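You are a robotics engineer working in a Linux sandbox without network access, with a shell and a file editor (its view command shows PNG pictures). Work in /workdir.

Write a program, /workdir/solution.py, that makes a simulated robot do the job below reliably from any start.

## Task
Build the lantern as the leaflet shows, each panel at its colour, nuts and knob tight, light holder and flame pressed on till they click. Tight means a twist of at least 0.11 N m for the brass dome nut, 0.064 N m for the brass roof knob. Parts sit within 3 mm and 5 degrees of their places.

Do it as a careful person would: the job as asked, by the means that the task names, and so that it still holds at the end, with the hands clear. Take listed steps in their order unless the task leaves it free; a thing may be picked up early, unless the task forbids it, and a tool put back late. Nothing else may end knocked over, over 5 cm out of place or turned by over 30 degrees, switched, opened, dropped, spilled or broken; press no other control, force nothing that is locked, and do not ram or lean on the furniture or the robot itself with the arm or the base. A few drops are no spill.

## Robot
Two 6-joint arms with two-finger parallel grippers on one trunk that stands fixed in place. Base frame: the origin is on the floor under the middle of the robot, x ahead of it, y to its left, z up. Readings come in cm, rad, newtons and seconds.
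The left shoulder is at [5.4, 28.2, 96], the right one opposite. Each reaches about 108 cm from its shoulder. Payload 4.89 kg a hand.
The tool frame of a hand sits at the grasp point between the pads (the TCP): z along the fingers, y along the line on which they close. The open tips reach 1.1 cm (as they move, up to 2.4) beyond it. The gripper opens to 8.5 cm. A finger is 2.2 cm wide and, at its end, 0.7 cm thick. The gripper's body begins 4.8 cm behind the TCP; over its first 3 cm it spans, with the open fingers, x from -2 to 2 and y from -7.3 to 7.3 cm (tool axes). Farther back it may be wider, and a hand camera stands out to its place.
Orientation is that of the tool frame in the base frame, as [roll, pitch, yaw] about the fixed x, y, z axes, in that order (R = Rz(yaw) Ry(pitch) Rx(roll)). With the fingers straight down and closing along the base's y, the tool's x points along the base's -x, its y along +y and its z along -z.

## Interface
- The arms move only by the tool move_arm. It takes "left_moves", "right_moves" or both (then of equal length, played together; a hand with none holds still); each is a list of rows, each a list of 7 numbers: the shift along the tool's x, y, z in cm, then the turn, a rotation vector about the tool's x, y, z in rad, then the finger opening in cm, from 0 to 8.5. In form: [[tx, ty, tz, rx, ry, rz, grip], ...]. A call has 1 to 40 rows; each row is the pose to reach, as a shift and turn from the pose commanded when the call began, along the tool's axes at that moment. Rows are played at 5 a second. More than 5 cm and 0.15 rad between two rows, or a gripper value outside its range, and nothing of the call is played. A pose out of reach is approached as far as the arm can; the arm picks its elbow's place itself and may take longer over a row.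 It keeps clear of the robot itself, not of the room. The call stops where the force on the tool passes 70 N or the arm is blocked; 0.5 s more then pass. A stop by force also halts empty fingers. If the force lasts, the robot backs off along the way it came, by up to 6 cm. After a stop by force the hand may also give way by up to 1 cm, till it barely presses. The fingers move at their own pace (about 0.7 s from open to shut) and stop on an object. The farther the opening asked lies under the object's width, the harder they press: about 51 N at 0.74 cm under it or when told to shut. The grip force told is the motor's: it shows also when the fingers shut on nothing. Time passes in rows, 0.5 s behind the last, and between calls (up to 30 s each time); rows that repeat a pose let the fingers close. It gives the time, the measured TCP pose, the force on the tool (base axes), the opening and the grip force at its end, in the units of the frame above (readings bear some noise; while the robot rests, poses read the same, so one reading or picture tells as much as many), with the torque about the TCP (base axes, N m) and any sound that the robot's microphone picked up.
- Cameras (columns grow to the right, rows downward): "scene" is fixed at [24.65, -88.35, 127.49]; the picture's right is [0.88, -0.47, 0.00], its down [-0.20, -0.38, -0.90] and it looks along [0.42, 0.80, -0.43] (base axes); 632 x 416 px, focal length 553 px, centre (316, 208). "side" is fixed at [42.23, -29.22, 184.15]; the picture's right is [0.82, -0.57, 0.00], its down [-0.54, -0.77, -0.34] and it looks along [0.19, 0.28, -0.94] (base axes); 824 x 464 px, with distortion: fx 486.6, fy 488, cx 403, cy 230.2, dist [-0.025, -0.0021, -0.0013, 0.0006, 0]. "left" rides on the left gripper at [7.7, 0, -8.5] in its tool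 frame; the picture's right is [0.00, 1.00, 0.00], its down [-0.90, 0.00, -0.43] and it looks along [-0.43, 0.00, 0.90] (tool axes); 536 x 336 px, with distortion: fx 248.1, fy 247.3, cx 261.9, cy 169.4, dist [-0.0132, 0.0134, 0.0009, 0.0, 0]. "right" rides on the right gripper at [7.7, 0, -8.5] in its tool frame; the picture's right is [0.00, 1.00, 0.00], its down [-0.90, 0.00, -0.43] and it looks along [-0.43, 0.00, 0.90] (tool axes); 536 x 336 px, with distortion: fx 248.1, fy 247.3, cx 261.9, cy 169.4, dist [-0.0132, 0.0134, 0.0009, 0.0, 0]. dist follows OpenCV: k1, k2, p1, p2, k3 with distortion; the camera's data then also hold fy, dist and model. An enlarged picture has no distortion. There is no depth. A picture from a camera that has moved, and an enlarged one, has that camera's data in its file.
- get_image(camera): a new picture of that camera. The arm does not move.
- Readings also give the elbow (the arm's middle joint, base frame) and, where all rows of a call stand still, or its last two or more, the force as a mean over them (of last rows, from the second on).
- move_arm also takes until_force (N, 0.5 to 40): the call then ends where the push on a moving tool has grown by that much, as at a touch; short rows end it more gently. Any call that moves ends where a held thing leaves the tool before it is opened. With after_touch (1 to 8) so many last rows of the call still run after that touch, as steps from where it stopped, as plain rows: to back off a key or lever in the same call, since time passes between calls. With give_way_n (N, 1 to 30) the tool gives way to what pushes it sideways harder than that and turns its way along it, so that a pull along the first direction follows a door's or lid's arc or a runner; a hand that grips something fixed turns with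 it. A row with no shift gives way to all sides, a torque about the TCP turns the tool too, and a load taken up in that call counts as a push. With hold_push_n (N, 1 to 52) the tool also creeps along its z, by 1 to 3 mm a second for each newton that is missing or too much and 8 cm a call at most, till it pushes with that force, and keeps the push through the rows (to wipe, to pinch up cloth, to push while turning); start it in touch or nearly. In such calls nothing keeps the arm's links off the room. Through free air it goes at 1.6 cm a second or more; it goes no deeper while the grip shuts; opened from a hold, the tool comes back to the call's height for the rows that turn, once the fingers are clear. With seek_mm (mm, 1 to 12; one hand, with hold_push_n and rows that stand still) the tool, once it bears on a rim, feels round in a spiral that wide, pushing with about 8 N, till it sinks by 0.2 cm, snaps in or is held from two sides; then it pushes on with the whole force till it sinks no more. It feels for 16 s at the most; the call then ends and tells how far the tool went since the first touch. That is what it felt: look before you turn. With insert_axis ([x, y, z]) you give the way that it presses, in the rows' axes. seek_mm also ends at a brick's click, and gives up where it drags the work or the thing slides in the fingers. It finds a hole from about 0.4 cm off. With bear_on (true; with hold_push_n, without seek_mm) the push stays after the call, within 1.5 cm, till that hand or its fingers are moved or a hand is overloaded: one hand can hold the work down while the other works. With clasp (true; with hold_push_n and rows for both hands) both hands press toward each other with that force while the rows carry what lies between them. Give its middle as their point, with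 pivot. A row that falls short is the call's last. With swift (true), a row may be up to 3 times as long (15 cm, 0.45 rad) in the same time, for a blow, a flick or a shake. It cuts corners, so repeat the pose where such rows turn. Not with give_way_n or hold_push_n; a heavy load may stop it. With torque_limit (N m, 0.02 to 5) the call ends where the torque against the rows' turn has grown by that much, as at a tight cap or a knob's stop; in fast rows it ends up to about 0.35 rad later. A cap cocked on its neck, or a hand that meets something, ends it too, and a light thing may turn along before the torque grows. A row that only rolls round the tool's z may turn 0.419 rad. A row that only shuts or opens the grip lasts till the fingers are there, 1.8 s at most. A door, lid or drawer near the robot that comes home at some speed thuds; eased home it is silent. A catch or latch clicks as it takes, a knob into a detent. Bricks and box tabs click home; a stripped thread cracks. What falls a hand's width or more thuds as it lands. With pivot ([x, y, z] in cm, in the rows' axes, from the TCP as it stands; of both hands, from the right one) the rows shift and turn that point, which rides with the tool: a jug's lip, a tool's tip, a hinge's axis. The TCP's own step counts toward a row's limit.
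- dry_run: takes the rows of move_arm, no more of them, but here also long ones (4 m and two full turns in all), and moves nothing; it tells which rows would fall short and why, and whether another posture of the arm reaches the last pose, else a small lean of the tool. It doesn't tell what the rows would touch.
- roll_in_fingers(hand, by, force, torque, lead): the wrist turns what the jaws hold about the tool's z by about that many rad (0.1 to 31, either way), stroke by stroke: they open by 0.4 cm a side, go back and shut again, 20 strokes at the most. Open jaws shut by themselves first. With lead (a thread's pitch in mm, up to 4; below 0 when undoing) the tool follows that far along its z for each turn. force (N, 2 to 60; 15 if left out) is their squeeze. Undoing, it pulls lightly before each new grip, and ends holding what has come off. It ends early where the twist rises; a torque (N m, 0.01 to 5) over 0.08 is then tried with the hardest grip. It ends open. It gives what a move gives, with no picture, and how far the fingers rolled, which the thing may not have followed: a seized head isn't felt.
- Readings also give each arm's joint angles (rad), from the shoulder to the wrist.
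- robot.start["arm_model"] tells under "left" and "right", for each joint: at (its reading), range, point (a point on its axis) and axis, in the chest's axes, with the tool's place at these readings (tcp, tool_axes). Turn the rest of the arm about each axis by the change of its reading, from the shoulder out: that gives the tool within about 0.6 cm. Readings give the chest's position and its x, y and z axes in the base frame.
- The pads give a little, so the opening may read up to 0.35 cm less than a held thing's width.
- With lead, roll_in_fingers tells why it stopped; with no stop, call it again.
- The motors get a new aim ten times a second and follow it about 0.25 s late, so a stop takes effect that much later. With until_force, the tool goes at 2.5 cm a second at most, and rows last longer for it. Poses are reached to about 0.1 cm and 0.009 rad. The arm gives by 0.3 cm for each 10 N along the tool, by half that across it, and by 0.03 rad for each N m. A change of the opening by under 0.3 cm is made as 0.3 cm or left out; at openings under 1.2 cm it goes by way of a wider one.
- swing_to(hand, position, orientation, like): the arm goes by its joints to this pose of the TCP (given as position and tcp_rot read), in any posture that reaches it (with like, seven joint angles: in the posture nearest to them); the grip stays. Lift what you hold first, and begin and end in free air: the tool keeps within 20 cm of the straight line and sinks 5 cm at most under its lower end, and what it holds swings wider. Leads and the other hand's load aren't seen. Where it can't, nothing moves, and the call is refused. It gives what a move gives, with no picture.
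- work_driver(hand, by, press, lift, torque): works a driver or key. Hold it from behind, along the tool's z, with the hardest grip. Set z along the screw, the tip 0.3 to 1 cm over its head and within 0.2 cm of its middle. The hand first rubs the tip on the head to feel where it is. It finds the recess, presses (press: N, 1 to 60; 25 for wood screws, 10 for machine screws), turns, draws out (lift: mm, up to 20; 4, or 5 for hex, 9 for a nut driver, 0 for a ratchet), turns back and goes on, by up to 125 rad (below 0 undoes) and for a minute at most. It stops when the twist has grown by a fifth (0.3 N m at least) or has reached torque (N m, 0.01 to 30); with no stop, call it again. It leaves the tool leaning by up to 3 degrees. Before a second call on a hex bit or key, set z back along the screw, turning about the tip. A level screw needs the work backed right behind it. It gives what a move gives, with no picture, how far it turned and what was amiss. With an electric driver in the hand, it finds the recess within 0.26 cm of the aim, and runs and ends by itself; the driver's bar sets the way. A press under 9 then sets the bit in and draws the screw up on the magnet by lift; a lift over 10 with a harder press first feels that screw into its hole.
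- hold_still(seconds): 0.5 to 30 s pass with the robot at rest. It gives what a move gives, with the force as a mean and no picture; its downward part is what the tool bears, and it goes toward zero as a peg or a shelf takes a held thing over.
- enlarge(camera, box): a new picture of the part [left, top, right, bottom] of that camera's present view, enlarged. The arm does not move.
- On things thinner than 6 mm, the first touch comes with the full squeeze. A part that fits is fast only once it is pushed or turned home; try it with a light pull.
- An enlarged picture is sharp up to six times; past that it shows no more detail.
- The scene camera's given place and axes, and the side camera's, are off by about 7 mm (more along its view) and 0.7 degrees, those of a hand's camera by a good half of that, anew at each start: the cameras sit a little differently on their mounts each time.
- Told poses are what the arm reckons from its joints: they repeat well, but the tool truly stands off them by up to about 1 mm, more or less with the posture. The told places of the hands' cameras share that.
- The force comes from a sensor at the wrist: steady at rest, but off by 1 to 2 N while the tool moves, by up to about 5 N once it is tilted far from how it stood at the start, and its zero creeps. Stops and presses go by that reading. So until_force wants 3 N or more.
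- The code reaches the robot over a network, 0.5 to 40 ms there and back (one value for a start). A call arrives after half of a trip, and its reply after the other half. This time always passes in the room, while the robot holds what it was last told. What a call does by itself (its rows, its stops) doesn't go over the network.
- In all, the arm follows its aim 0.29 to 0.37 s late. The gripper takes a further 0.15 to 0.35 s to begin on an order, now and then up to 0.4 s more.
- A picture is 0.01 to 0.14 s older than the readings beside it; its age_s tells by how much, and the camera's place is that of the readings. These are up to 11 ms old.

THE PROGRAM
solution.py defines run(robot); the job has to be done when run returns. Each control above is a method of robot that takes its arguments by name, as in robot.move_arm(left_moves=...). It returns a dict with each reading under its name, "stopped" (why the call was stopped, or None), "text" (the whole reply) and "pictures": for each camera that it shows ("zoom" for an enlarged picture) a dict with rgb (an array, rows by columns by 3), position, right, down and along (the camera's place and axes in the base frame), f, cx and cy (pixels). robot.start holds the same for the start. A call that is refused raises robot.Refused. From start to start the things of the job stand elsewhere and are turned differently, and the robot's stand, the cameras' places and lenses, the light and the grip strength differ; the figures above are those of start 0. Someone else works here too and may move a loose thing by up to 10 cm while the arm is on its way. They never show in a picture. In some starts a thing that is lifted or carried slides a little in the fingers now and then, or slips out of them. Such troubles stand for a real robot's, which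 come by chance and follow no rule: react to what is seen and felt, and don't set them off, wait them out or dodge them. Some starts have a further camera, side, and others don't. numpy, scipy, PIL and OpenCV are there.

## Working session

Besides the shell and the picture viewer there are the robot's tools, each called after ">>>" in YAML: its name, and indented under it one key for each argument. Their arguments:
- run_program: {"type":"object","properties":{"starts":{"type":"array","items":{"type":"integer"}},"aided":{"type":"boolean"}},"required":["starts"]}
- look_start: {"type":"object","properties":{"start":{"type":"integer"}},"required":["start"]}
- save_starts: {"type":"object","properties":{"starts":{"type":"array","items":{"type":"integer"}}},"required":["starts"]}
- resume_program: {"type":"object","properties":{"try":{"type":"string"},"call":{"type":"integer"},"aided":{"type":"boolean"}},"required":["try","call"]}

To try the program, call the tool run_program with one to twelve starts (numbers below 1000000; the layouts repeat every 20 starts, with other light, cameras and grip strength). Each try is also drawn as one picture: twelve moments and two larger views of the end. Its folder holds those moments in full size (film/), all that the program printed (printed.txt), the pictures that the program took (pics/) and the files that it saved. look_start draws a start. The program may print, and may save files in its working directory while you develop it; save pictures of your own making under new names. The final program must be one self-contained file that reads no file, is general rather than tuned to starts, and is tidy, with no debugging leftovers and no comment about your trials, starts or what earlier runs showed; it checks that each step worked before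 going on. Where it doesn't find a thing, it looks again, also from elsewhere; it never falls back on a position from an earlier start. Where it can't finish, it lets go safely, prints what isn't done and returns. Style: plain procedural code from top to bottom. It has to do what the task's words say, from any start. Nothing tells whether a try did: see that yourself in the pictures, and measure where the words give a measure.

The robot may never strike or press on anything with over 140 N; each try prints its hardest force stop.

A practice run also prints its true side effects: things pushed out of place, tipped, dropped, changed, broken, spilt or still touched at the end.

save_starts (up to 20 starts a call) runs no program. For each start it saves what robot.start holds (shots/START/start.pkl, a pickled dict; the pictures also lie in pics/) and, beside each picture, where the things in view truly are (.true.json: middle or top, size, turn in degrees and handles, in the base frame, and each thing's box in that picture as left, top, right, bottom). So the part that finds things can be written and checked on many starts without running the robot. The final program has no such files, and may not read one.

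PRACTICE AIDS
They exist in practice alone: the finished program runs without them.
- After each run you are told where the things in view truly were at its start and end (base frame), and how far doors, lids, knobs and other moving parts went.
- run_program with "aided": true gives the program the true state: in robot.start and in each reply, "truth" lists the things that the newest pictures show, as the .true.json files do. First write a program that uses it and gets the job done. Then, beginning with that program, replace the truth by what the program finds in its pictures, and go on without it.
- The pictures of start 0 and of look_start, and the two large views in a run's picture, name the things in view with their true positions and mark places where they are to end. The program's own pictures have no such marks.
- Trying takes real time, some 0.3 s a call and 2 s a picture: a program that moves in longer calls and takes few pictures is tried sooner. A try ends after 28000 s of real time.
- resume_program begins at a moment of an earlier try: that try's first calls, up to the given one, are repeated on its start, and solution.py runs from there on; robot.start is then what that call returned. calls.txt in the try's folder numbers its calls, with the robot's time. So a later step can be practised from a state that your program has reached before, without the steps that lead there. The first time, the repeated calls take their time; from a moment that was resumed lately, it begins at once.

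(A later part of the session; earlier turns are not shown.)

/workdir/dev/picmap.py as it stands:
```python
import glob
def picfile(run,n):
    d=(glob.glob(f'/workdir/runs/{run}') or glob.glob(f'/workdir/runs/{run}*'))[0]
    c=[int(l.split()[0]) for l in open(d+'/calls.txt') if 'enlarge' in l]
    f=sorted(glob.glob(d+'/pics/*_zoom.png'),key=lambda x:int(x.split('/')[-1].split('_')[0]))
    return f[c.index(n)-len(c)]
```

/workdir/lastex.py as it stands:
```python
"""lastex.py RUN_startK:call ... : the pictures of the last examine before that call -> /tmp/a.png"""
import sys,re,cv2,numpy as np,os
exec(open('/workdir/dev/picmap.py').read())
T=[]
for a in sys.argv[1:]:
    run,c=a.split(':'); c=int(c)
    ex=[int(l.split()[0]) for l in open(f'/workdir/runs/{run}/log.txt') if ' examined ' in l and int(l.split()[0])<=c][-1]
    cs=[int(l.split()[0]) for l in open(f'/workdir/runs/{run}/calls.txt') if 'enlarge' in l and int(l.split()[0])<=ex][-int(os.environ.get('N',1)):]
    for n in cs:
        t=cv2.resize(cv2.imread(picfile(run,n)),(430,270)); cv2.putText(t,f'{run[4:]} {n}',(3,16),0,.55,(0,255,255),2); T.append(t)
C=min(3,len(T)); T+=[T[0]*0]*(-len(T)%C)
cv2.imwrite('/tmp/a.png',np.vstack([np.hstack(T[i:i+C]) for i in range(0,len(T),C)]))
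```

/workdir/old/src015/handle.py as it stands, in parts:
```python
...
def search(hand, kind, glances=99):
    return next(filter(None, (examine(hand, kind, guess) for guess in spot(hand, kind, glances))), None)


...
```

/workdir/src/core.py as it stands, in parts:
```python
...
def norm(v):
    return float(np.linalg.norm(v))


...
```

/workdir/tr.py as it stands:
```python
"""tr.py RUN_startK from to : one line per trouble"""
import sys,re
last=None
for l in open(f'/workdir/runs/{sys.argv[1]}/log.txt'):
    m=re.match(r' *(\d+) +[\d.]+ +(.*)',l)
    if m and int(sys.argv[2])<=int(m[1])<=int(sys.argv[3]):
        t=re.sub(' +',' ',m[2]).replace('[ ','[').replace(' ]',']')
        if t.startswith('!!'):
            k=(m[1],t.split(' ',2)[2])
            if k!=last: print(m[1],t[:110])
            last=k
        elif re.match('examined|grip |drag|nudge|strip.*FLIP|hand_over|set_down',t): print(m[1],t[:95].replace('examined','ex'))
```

View /tmp/a.png

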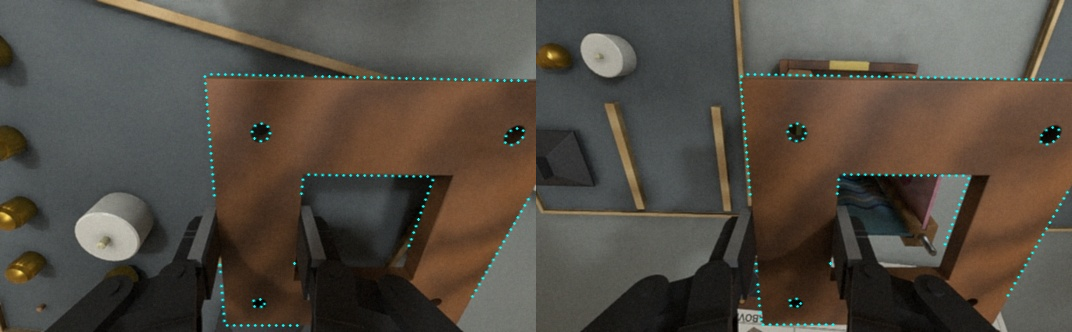

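```bash
cd /workdir && grep -E "^ ?(668|67[0-9]|68[0-4]|7[0-2][0-9]) .*until" runs/023_start50/res.txt | sed 's/  */ /g' | cut -c1-130 | head -9; for s in 48 49 50 51 52 53 54 55 56 57 58 59; do python3 - $s <<'E'
import sys,re,numpy as np
L=open(f'/workdir/runs/023_start{sys.argv[1]}/log.txt').read().split('\n')
i=next(k for k,l in enumerate(L) if l.endswith('put_frame')); j=next(k for k in range(i,len(L)) if L[k].endswith(' enter'))
R=np.array([re.search(r'\[(.*?)\]',l)[1].split() for l in L[i:j] if 'meas' in l and ' rod ' in l][-4:],float)
z=R[:,0]+1j*R[:,1]; z-=z.mean(); C=np.array([5+5j,5-5j,-5+5j,-5-5j]); a=np.angle((z/C).mean()); res=z*np.exp(-1j*a)-C
b=[l for l in L[i:j] if '-> bring' in l][-1]; y=float(re.search(r'yaw (\S+)',b)[1]); t=float(re.search(r'tilt (\S+)',b)[1])
print(sys.argv[1],'rods yaw %.2f'%np.degrees(a),'res mm',np.round(10*res,1),'tool-rods %.2f'%((y-np.degrees(a)+45)%90-45),'tilt',t,'z',R[:,2])
E
done
```

```text
 668 r n9 move [ 0. 0. -2.5] err mm [-1.05 0.1 0.16] rot mrad [-5. -4. 12.] F [0.1 0.7 0.4] w 3.81 50N {'until_force': 4.0}
 674 r n11 move [ 0. 0. -1.2] err mm [-1.06 -0.32 6.86] rot mrad [-5. -3. 12.] F [-0.8 0.8 1.5] w 3.81 49N {'until_force': 3.0}
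 677 r n10 move [ 0. 0. -1.18] err mm [0. 0.48 7.06] rot mrad [ 4. -6. 12.] F [-0.3 0.5 1.4] w 3.81 49N {'until_force': 3.0}
 684 r n11 move [ 0. 0. -1.27] err mm [-1.06 -0.48 7.06] rot mrad [ 1. -6. 15.] F [-0.6 0.7 0.9] w 3.81 48N {'until_force': 3.0}
 701 r n11 move [ 0. 0. -1.2] err mm [-0.75 0.45 7.36] rot mrad [-0. -6. 10.] F [-0.6 0.1 1.9] w 3.81 48N {'until_force': 3.0}
 708 r n10 move [ 0. 0. -1.18] err mm [0.15 0.2 7.46] rot mrad [-1. -4. 12.] F [0. 0.6 1.2] w 3.81 49N {'until_force': 3.0}
 714 r n11 move [ 0. 0. -1.2] err mm [0.22 0.02 7.16] rot mrad [-1. -6. 13.] F [1.4 0.6 0.8] w 3.81 49N {'until_force': 3.0}
 716 r n11 move [ 0. 0. -1.2] err mm [-0.13 1.15 7.16] rot mrad [ 2. -4. 8.] F [-0.8 1.1 0.9] w 3.81 49N {'until_force': 3.0}
 723 r n11 move [ 0. 0. -1.2] err mm [-0.76 -0.24 7.46] rot mrad [-1. -4. 11.] F [-0.6 0.8 1.6] w 3.81 48N {'until_force': 3.0}
48 rods yaw 0.14 res mm [-0.1+0.j   0.3-0.5j -0.3+0.9j  0.1-0.4j] tool-rods -0.44 tilt 179.6 z [89.62 89.58 89.61 89.66]
49 rods yaw 11.13 res mm [-0. +0.j  -0.1+0.3j  0.3-0.2j -0.2-0.1j] tool-rods 0.07 tilt 179.1 z [89.67 89.69 89.58 89.68]
50 rods yaw -1.17 res mm [-0.2-0.2j -0. -0.j  -0. +0.7j  0.2-0.5j] tool-rods 0.77 tilt 179.4 z [89.81 89.8  89.77 89.83]
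51 rods yaw 0.03 res mm [-0.2-0.2j -0.6+0.4j  0.4-0.1j  0.4-0.1j] tool-rods 0.77 tilt 179.3 z [89.64 89.84 89.82 89.69]
52 rods yaw -4.43 res mm [-0.1-0.1j  0.1-0.3j -0.2+0.6j  0.2-0.3j] tool-rods 0.33 tilt 179.5 z [89.81 89.78 89.76 89.8 ]
53 rods yaw -7.09 res mm [-0.4-0.j   0.1-0.2j  0.2-0.2j  0.1+0.4j] tool-rods 0.19 tilt 178.7 z [89.67 89.7  89.67 89.74]
54 rods yaw -6.32 res mm [-0.1-0.6j  0.2+0.1j -0.4+0.2j  0.3+0.3j] tool-rods 0.42 tilt 179.7 z [89.67 89.75 89.59 89.71]
55 rods yaw 4.21 res mm [-0.1-0.4j  0.9+0.3j  0.1-0.8j -0.8+0.9j] tool-rods 0.99 tilt 179.0 z [89.78 89.76 89.54 89.48]
56 rods yaw -2.19 res mm [-0.5-0.3j  0.3-0.j   0.1+0.3j  0.1+0.j ] tool-rods 0.29 tilt 179.8 z [89.71 89.75 89.76 89.72]
57 rods yaw 1.49 res mm [-0.1-0.2j -0.3-0.1j -0.2+0.4j  0.6-0.1j] tool-rods 0.11 tilt 179.3 z [89.74 89.67 89.68 89.74]
58 rods yaw 1.49 res mm [-0.5-0.6j -0.4+0.3j  0.2-0.j   0.7+0.3j] tool-rods 0.31 tilt 179.5 z [89.86 89.83 89.8  89.86]
59 rods yaw -3.45 res mm [ 0. -0.4j  0.4+0.3j -0.1+0.1j -0.3+0.j ] tool-rods -0.15 tilt 179.5 z [89.62 89.71 89.76 89.66]
```

```bash
cd /workdir && python3 lg.py 023_start49 1040 1200 "detect" | cut -c1-150 | head -24; N=1 python3 lastex.py 023_start49:1136 023_start49:1154 023_start54:1580 && cp /tmp/a.png /tmp/b.png && python3 - <<'E'
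import cv2,numpy as np,glob
a=cv2.imread('/tmp/b.png'); T=[]
for s in (49,54):
    f=sorted(glob.glob(f'/workdir/runs/023_start{s}/film/*'))
    T.append(cv2.resize(cv2.imread(f[-1]),(645,420)))
print(f[-3:])
cv2.imwrite('/tmp/a.png',np.vstack([a,np.hstack(T)]))
E
```

```text
1058 2424.1 detect roof z74.3 0.60(84,-6)t132 0.41(80,3) 0.41(77,-10)t132 0.40(77,2)t132 0.39(80,-7)t132
1058 2424.1 detect roof z75.7 0.52(81,-6)t132 0.42(77,-10)t132 0.41(77,1) 0.41(80,2) 0.32(80,-3)t132
1058 2424.1 detect roof z78.1 0.54(80,-6)t132 0.50(76,1)t132 0.40(76,-9)t132
1058 2424.1 detect roof z88.7 0.62(74,-8)t132
1076 2456.4 detect roof z74.3 0.59(75,-3)t132 0.47(63,-19) 0.47(76,1)t132 0.46(73,5) 0.44(70,-5)
1076 2456.4 detect roof z75.7 0.62(75,-3)t132 0.44(70,-5) 0.44(76,3)t132 0.38(71,-8)t132 0.36(69,2)t132
1076 2456.4 detect roof z78.1 0.59(75,-6)t132 0.45(72,-7)t132 0.41(74,2)t132 0.41(76,-0)t132 0.38(70,0)t132
1076 2456.4 detect roof z88.7 0.55(75,-7)
1102 2500.8 detect roof z74.3 0.53(82,-11)t132 0.52(74,-15) 0.48(80,-4)t132 0.41(85,-24)t132 0.40(73,-12)t132
1102 2500.8 detect roof z75.7 0.46(80,-10)t132 0.44(78,-4)t132 0.28(71,-6)t132
1102 2500.8 detect roof z78.1 0.55(81,-8)t132 0.41(77,-4)t132 0.31(73,-10)t132 0.27(71,-6)t132
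1102 2500.8 detect roof z88.7 0.54(75,-6)t132 0.37(71,-8)t132 0.32(73,-3)t132
1132 2555.1 detect roof z74.3 0.73(91,-26) 0.50(60,-60)t132 0.49(109,-29)t132 0.48(105,-30)t132 0.47(101,-20)t132
1150 2588.4 detect roof z74.3 0.74(91,-26) 0.54(53,-67)t132 0.50(65,-67)t132 0.48(63,-20)t132 0.48(86,-39)t132
['/workdir/runs/023_start54/film/09_2451s.png', '/workdir/runs/023_start54/film/10_3177s.png', '/workdir/runs/023_start54/film/11_3440s.png']
```

View /tmp/a.png

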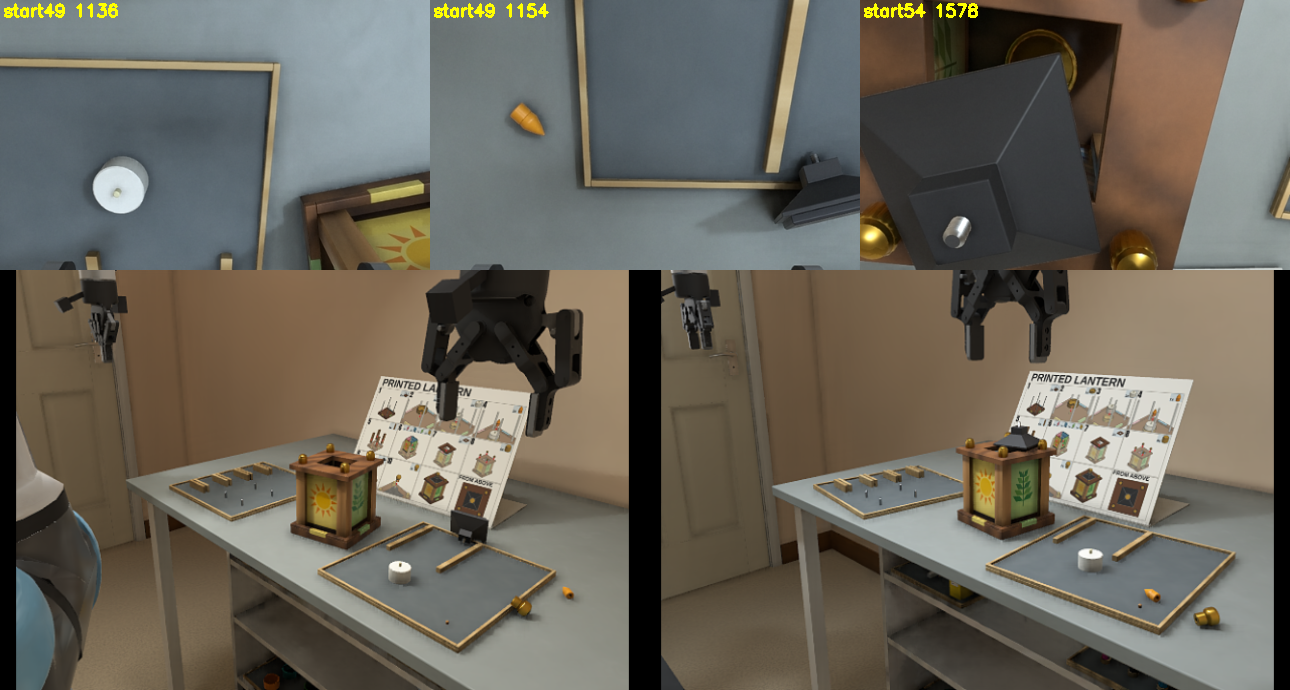

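```bash
cd /workdir && python3 - <<'E'
import re,glob,numpy as np,collections
D=collections.defaultdict(list)
for f in glob.glob('runs/02[13]_*/log.txt'):
    L=open(f).read().split('\n')
    for i,l in enumerate(L):
        m=re.search(r'examined (\w+) q ([\d.]+) \[(.*?)\]',l)
        if not m or float(m[2])<.7: continue
        ts=[re.search(r'meas #\d+ '+m[1]+r' .*?TRUE \[(.*?)\]',x) for x in L[i-9:i] if x[:5]==l[:5]]; ts=[t for t in ts if t]
        if not ts: continue
        p=np.array(m[3].split(),float)[:2]; d=min(np.linalg.norm(p-np.array(t[1].split(','),float)) for t in ts)
        k='panel' if m[1] in('blue','pink','green','yellow') else m[1]
        D[k,d<{'panel':7,'post':7,'roof':3.5}.get(k,1.8)].append(float(m[2]))
for (k,t),v in sorted(D.items()): v=sorted(v); print(k,'true' if t else 'FALSE',len(v),v[:8] if t else v[-8:])
E
python3 tr.py 023_start54 1230 1580 | head -30
```

```text
base true 2 [1.53, 1.7]
frame true 17 [1.52, 1.56, 1.6, 1.63, 1.66, 1.66, 1.67, 1.68]
light FALSE 6 [0.71, 0.71, 0.71, 0.73, 0.82, 0.86]
light true 24 [1.75, 1.77, 1.78, 1.79, 1.79, 1.8, 1.82, 1.83]
nut FALSE 7 [0.75, 0.77, 0.82, 0.82, 0.84, 0.87, 0.96]
nut true 78 [1.06, 1.14, 1.16, 1.19, 1.19, 1.22, 1.23, 1.25]
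panel FALSE 23 [1.13, 1.18, 1.22, 1.26, 1.27, 1.28, 1.32, 1.33]
panel true 204 [0.75, 0.77, 0.92, 0.98, 1.11, 1.16, 1.22, 1.22]
post true 145 [1.03, 1.09, 1.49, 1.5, 1.51, 1.54, 1.55, 1.55]
roof FALSE 39 [1.12, 1.12, 1.12, 1.12, 1.12, 1.12, 1.12, 1.12]
roof true 30 [0.72, 0.79, 0.81, 1.05, 1.11, 1.13, 1.14, 1.14]
top true 1 [1.37]
1241 ex roof q 0.81 [80.36 -29.93 91.88] yaw -90.3 tilt 126.4
1245 ex roof q 0.76 [85.08 -31. 74.72] yaw 3.7 tilt 0.0
1249 ex roof q 0.00 [87. -29.26 81.78] yaw -90.0 tilt 133.0
1253 ex roof q 0.00 [89.37 -23.02 77.86] yaw -75.0 tilt 133.0
1259 ex roof q 0.00 [82.8 -26.88 88.81] yaw 60.0 tilt 0.0
1263 ex roof q 0.00 [82.8 -24.18 78.21] yaw 40.0 tilt 0.0
1267 ex roof q 0.00 [83.76 -24.84 79.38] yaw -45.0 tilt 133.0
1271 ex roof q 0.00 [82.94 -21.91 77.86] yaw 180.0 tilt 133.0
1275 ex roof q 1.11 [67.18 -37.48 74.2] yaw 3.8 tilt 0.0
1275 grip right [67.18 -37.48 79.45] z [0. 0. -1.] x [-1. -0.07 0.] w 2.36 3.76
1281 !! take the fingers did not close on the roof
1301 ex roof q 1.12 [67.21 -37.44 74.21] yaw 3.9 tilt 0.0
1301 grip right [67.21 -37.44 79.46] z [0. 0. -1.] x [-0.07 1. 0.] w 2.36 3.76
1308 !! take the fingers did not close on the roof
1329 ex roof q 1.12 [67.19 -37.43 74.2] yaw 3.8 tilt 0.0
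1341 ex roof q 1.08 [67.2 -37.43 74.2] yaw 3.8 tilt 0.0
1345 ex roof q 1.12 [67.18 -37.45 74.16] yaw 3.8 tilt 0.0
1351 ex roof q 1.14 [82.25 -23.71 88.81] yaw 18.3 tilt 0.0
1351 grip right [82.25 -23.71 94.05] z [0. 0. -1.] x [-0.95 -0.31 0.] w 2.36 3.76
1355 !! take something is in the way of the fingers at the roof
1380 ex roof q 1.11 [82.2 -23.62 88.76] yaw 18.4 tilt 0.0
1384 ex roof q 0.74 [96.23 -26.1 77.76] yaw 0.9 tilt 134.0
1388 ex roof q 0.00 [88.05 -24.99 81.78] yaw -75.0 tilt 133.0
1394 ex roof q 0.00 [83.09 -20.28 78.21] yaw 20.0 tilt 0.0
1398 ex roof q 0.77 [85.2 -20.86 75.83] yaw 18.1 tilt 0.0
1402 ex roof q 0.82 [85.25 -21.1 74.06] yaw 18.1 tilt 0.0
1406 ex roof q 0.62 [82.51 -18.96 77.48] yaw -150.0 tilt 133.1
1413 ex roof q 0.61 [86.11 -22.23 81.92] yaw 84.6 tilt 135.8
1417 ex roof q 0.70 [85.28 -31. 74.65] yaw 3.8 tilt 0.0
1421 ex roof q 0.64 [80.61 -27.54 78.23] yaw 82.1 tilt 133.3
```

```bash
cd /workdir && python3 lg.py 023_start54 1346 1351 "meas" | cut -c1-130; python3 lg.py 023_start54 1272 1275 "meas" | cut -c1-130; grep -H "examined roof" runs/023_start5[1-35-9]/log.txt runs/023_start48/log.txt | awk '$6<1.5{print substr($1,15,2),$2,$7,$8,$9,$10,$11,$NF}' | head; n=$(grep -E "^ ?1351 .*meas" runs/023_start54/log.txt | head -1 | sed 's/.*#\([0-9]*\).*/\1/'); m=$(grep -E "^ ?1275 .*meas" runs/023_start54/log.txt | head -1 | sed 's/.*#\([0-9]*\).*/\1/'); python3 -c "
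import cv2,numpy as np
cv2.imwrite('/tmp/a.png',np.vstack([cv2.imread('runs/023_start54/f%03d_roof.jpg'%k) for k in ($n,$m)]))"
```

```text
1351 3040.5 meas #425 roof n2 sh 0.46 [82.26 -23.68 88.81] yaw 18.3 tilt 0.6 TRUE [82.0, -22.8] z88.8 y-72.0 t0 ag 0.58
1351 3040.5 meas #426 roof n2 sh 0.44 [82.18 -23.57 88.88] yaw 19.9 tilt 4.4 TRUE [82.0, -22.8] z88.8 y-72.0 t0 ag 0.58
1351 3040.5 meas #427 roof n2 sh 0.24 [84.59 -24.98 92.51] yaw 8.9 tilt 134.9 TRUE [82.0, -22.8] z88.8 y-72.0 t0 ag 0.47
1275 2915.6 meas #402 roof n2 sh 0.50 [67.19 -37.47 74.2] yaw 3.8 tilt 0.5 TRUE [81.1, -26.7] z88.8 y-91.0 t0 ag 0.51
1275 2915.6 meas #403 roof n2 sh 0.50 [67.2 -37.46 74.19] yaw 3.7 tilt 0.7 TRUE [81.1, -26.7] z88.8 y-91.0 t0 ag 0.51
1275 2915.6 meas #404 roof n2 sh 0.11 [66.28 -38.47 78.17] yaw -175.1 tilt 146.1 TRUE [81.1, -26.7] z88.8 y-91.0 t0 ag 0.44
53 3090.8 [ 76.2 -42.67 76.63] yaw 0.0
53 3128.8 [ 76.29 -42.55 76.13] yaw 3.4
57 3483.6 [ 82.44 -57.88 75.33] yaw 0.0
```

View /tmp/a.png

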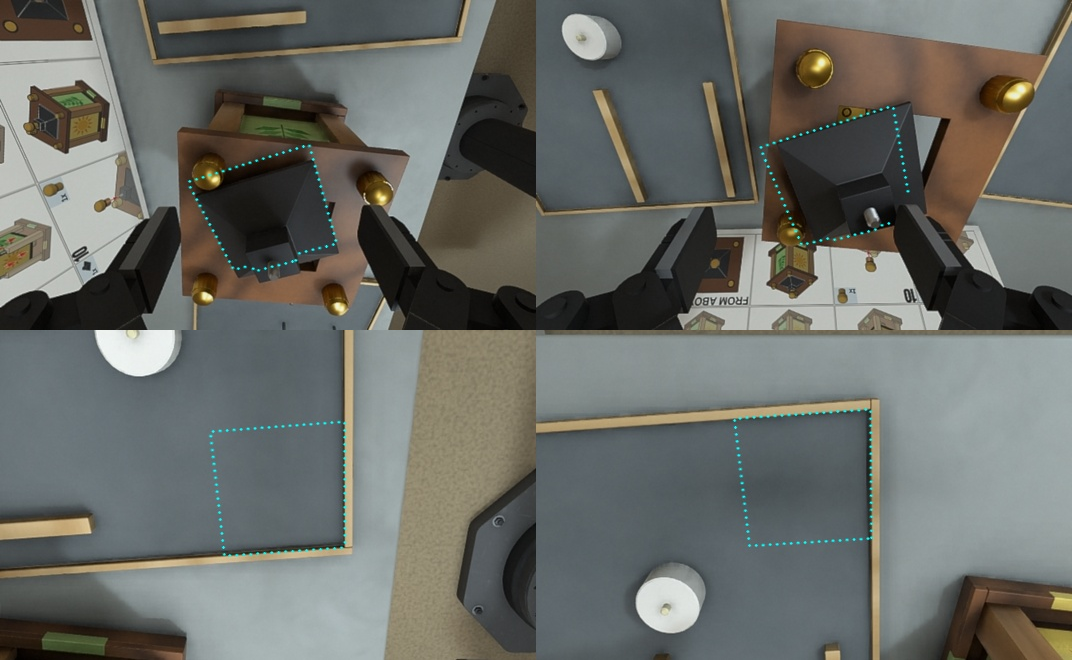

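```bash
cd /workdir && for a in "53 420 727" "56 400 721" "57 540 865"; do set -- $a; echo "== $1"; python3 tr.py 023_start$1 $2 $3 | sed 's/ x \[.*\] w/ w/; s/the yellow //' | cut -c1-84 | head -28; done
```

```text
== 53
443 strip identify FLIPPED up -0.01
443 ex yellow q 1.86 [68.47 4.52 74.35] yaw -163.5 tilt 90.7
443 grip none
443 drag yellow
448 !! take lies where no hand can take it
480 strip identify FLIPPED up -0.02
480 ex yellow q 1.92 [68.94 7.92 74.37] yaw 114.9 tilt 90.9
480 grip left [74.92 7.81 75.46] z [-0.01 -0.1 -1.] w 8.6 8.5
488 !! take something is in the way of the fingers at the yellow
524 strip identify FLIPPED up -0.02
524 ex yellow q 1.92 [68.95 7.91 74.37] yaw 118.9 tilt 90.9
524 grip left [74.75 6.43 75.56] z [0.02 0.12 -0.99] w 8.6 8.5
524 drag yellow
529 !! take lies where no hand can take it
563 strip identify FLIPPED up -0.02
563 ex yellow q 1.90 [62.11 8.87 74.36] yaw 123.6 tilt 90.9
563 grip left [64.94 7.77 75.57] z [0.02 0.12 -0.99] w 8.6 8.5
577 !! take the fingers did not close on the yellow
613 strip identify FLIPPED up -0.02
613 ex yellow q 1.87 [62.33 11. 74.44] yaw 154.0 tilt 91.2
613 grip left [68.15 9.61 75.55] z [0.01 0.12 -0.99] w 8.6 8.5
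627 !! take the fingers did not close on the yellow
661 strip identify FLIPPED up -0.02
661 ex yellow q 1.88 [62.55 13.12 74.46] yaw 159.4 tilt 91.4
661 grip left [71.36 11.41 75.51] z [0.01 0.11 -0.99] w 8.6 8.5
661 drag yellow
666 !! take lies where no hand can take it
698 strip identify FLIPPED up -0.02
== 56
406 ex yellow q 1.88 [81.99 30.16 74.62] yaw 177.2 tilt 0.0
406 grip left [81.99 30.16 84.89] z [0. 0. -1.] w 0.3 1.7
419 !! INJECTED drop of yellow at [75.23 3. 102.92]
419 !! hover slipped out of the fingers
457 ex yellow q 1.71 [75.13 3.34 74.85] yaw 93.9 tilt 87.7
457 grip left [80.57 5.83 75.59] z [0.04 -0.12 -0.99] w 8.6 8.5
474 !! take the fingers did not close on the yellow
510 ex yellow q 1.91 [75.94 1.32 74.81] yaw 90.9 tilt 88.3
510 grip none
510 drag yellow
515 !! take lies where no hand can take it
549 ex yellow q 1.73 [72.67 2.85 74.86] yaw 90.9 tilt 87.7
549 grip left [78.21 5.08 75.6] z [0.04 -0.12 -0.99] w 8.6 8.5
549 drag yellow
554 !! take lies where no hand can take it
588 ex yellow q 1.86 [69.25 3.68 75.03] yaw 91.2 tilt 88.1
588 grip left [74.83 5.87 75.69] z [0.04 -0.15 -0.99] w 8.6 8.5
603 !! take the fingers did not close on the yellow
636 ex yellow q 1.91 [69.99 1.56 74.95] yaw 93.2 tilt 88.8
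636 grip left [78.52 4.35 75.69] z [0.04 -0.15 -0.99] w 8.6 8.5
649 !! take the fingers did not close on the yellow
683 ex yellow q 1.80 [70.12 0.21 74.84] yaw 94.0 tilt 89.7
683 grip none
683 drag yellow
688 !! take lies where no hand can take it
720 ex yellow q 1.89 [70.3 2.9 75.16] yaw 92.5 tilt 89.4
720 grip left [79.13 4.51 75.65] z [0.01 -0.14 -0.99] w 8.6 8.5
== 57
550 ex yellow q 1.68 [82.59 18.51 74.8] yaw -179.7 tilt 0.0
550 grip left [82.59 17.55 84.86] z [0. -0.56 -0.83] w 0.3 1.7
563 !! INJECTED drop of yellow at [76.22 -7.01 102.69]
563 !! hover slipped out of the fingers
596 strip identify FLIPPED up 0.00
596 ex yellow q 1.88 [76.24 -5.25 75.09] yaw 91.5 tilt 89.7
596 grip left [67.29 -4.61 75.56] z [-0. -0.12 -0.99] w 8.6 8.5
607 !! take the fingers did not close on the yellow
642 strip identify FLIPPED up -0.00
642 ex yellow q 1.88 [76.42 -7.38 75.01] yaw 91.1 tilt 90.1
642 grip left [70.46 -6.9 75.55] z [0. -0.12 -0.99] w 8.6 8.5
649 !! take something is in the way of the fingers at the yellow
685 strip identify FLIPPED up -0.01
685 ex yellow q 1.75 [76.43 -7.58 74.98] yaw 89.8 tilt 90.3
685 grip left [70.46 -7.12 75.5] z [0. -0.11 -0.99] w 8.6 8.5
685 drag yellow
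690 !! take lies where no hand can take it
723 strip identify FLIPPED up -0.00
723 ex yellow q 1.71 [73.02 -7.24 75.] yaw 89.5 tilt 90.2
723 grip left [67.06 -6.68 75.48] z [0. -0.1 -1.] w 8.6 8.5
738 !! take the fingers did not close on the yellow
772 strip identify FLIPPED up 0.00
772 ex yellow q 1.88 [73.23 -9.35 74.96] yaw 93.0 tilt 89.9
772 grip left [67.26 -8.91 75.58] z [0. -0.12 -0.99] w 8.6 8.5
787 !! take the fingers did not close on the yellow
802 ex base q 1.53 [80.32 -22.2 74.08] yaw 2.9 tilt 0.0
829 strip identify FLIPPED up -0.03
829 ex yellow q 1.83 [74.28 -10.54 75.13] yaw 94.7 tilt 91.6
```

```bash
cd /workdir && ls && wc -l src/* && cat build.sh
```

```text
__pycache__
build.sh
dev
drops.py
lastex.py
lg.py
mont.py
nutlog.py
old
pecks.py
pics
pl.sh
resume.py
runs
shots
show.py
smoke.py
solution.py
src
start0
tab.py
tab.txt
tr.py
   98 src/core.py
  168 src/detect.py
  797 src/handle.py
  136 src/motion.py
  103 src/parts.py
  407 src/steps.py
  195 src/vision.py
 1904 total
#!/bin/bash
# build.sh [dev main file]
cd /workdir; SRC="src/core.py src/motion.py src/vision.py src/parts.py src/detect.py src/handle.py src/steps.py"
if [ -n "$1" ]; then cat $SRC dev/wrap.py $1 > solution.py; else cat $SRC > solution.py; fi
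python3 -m py_compile solution.py && (python3 -m pyflakes solution.py 2>/dev/null | head; wc -l solution.py)
```

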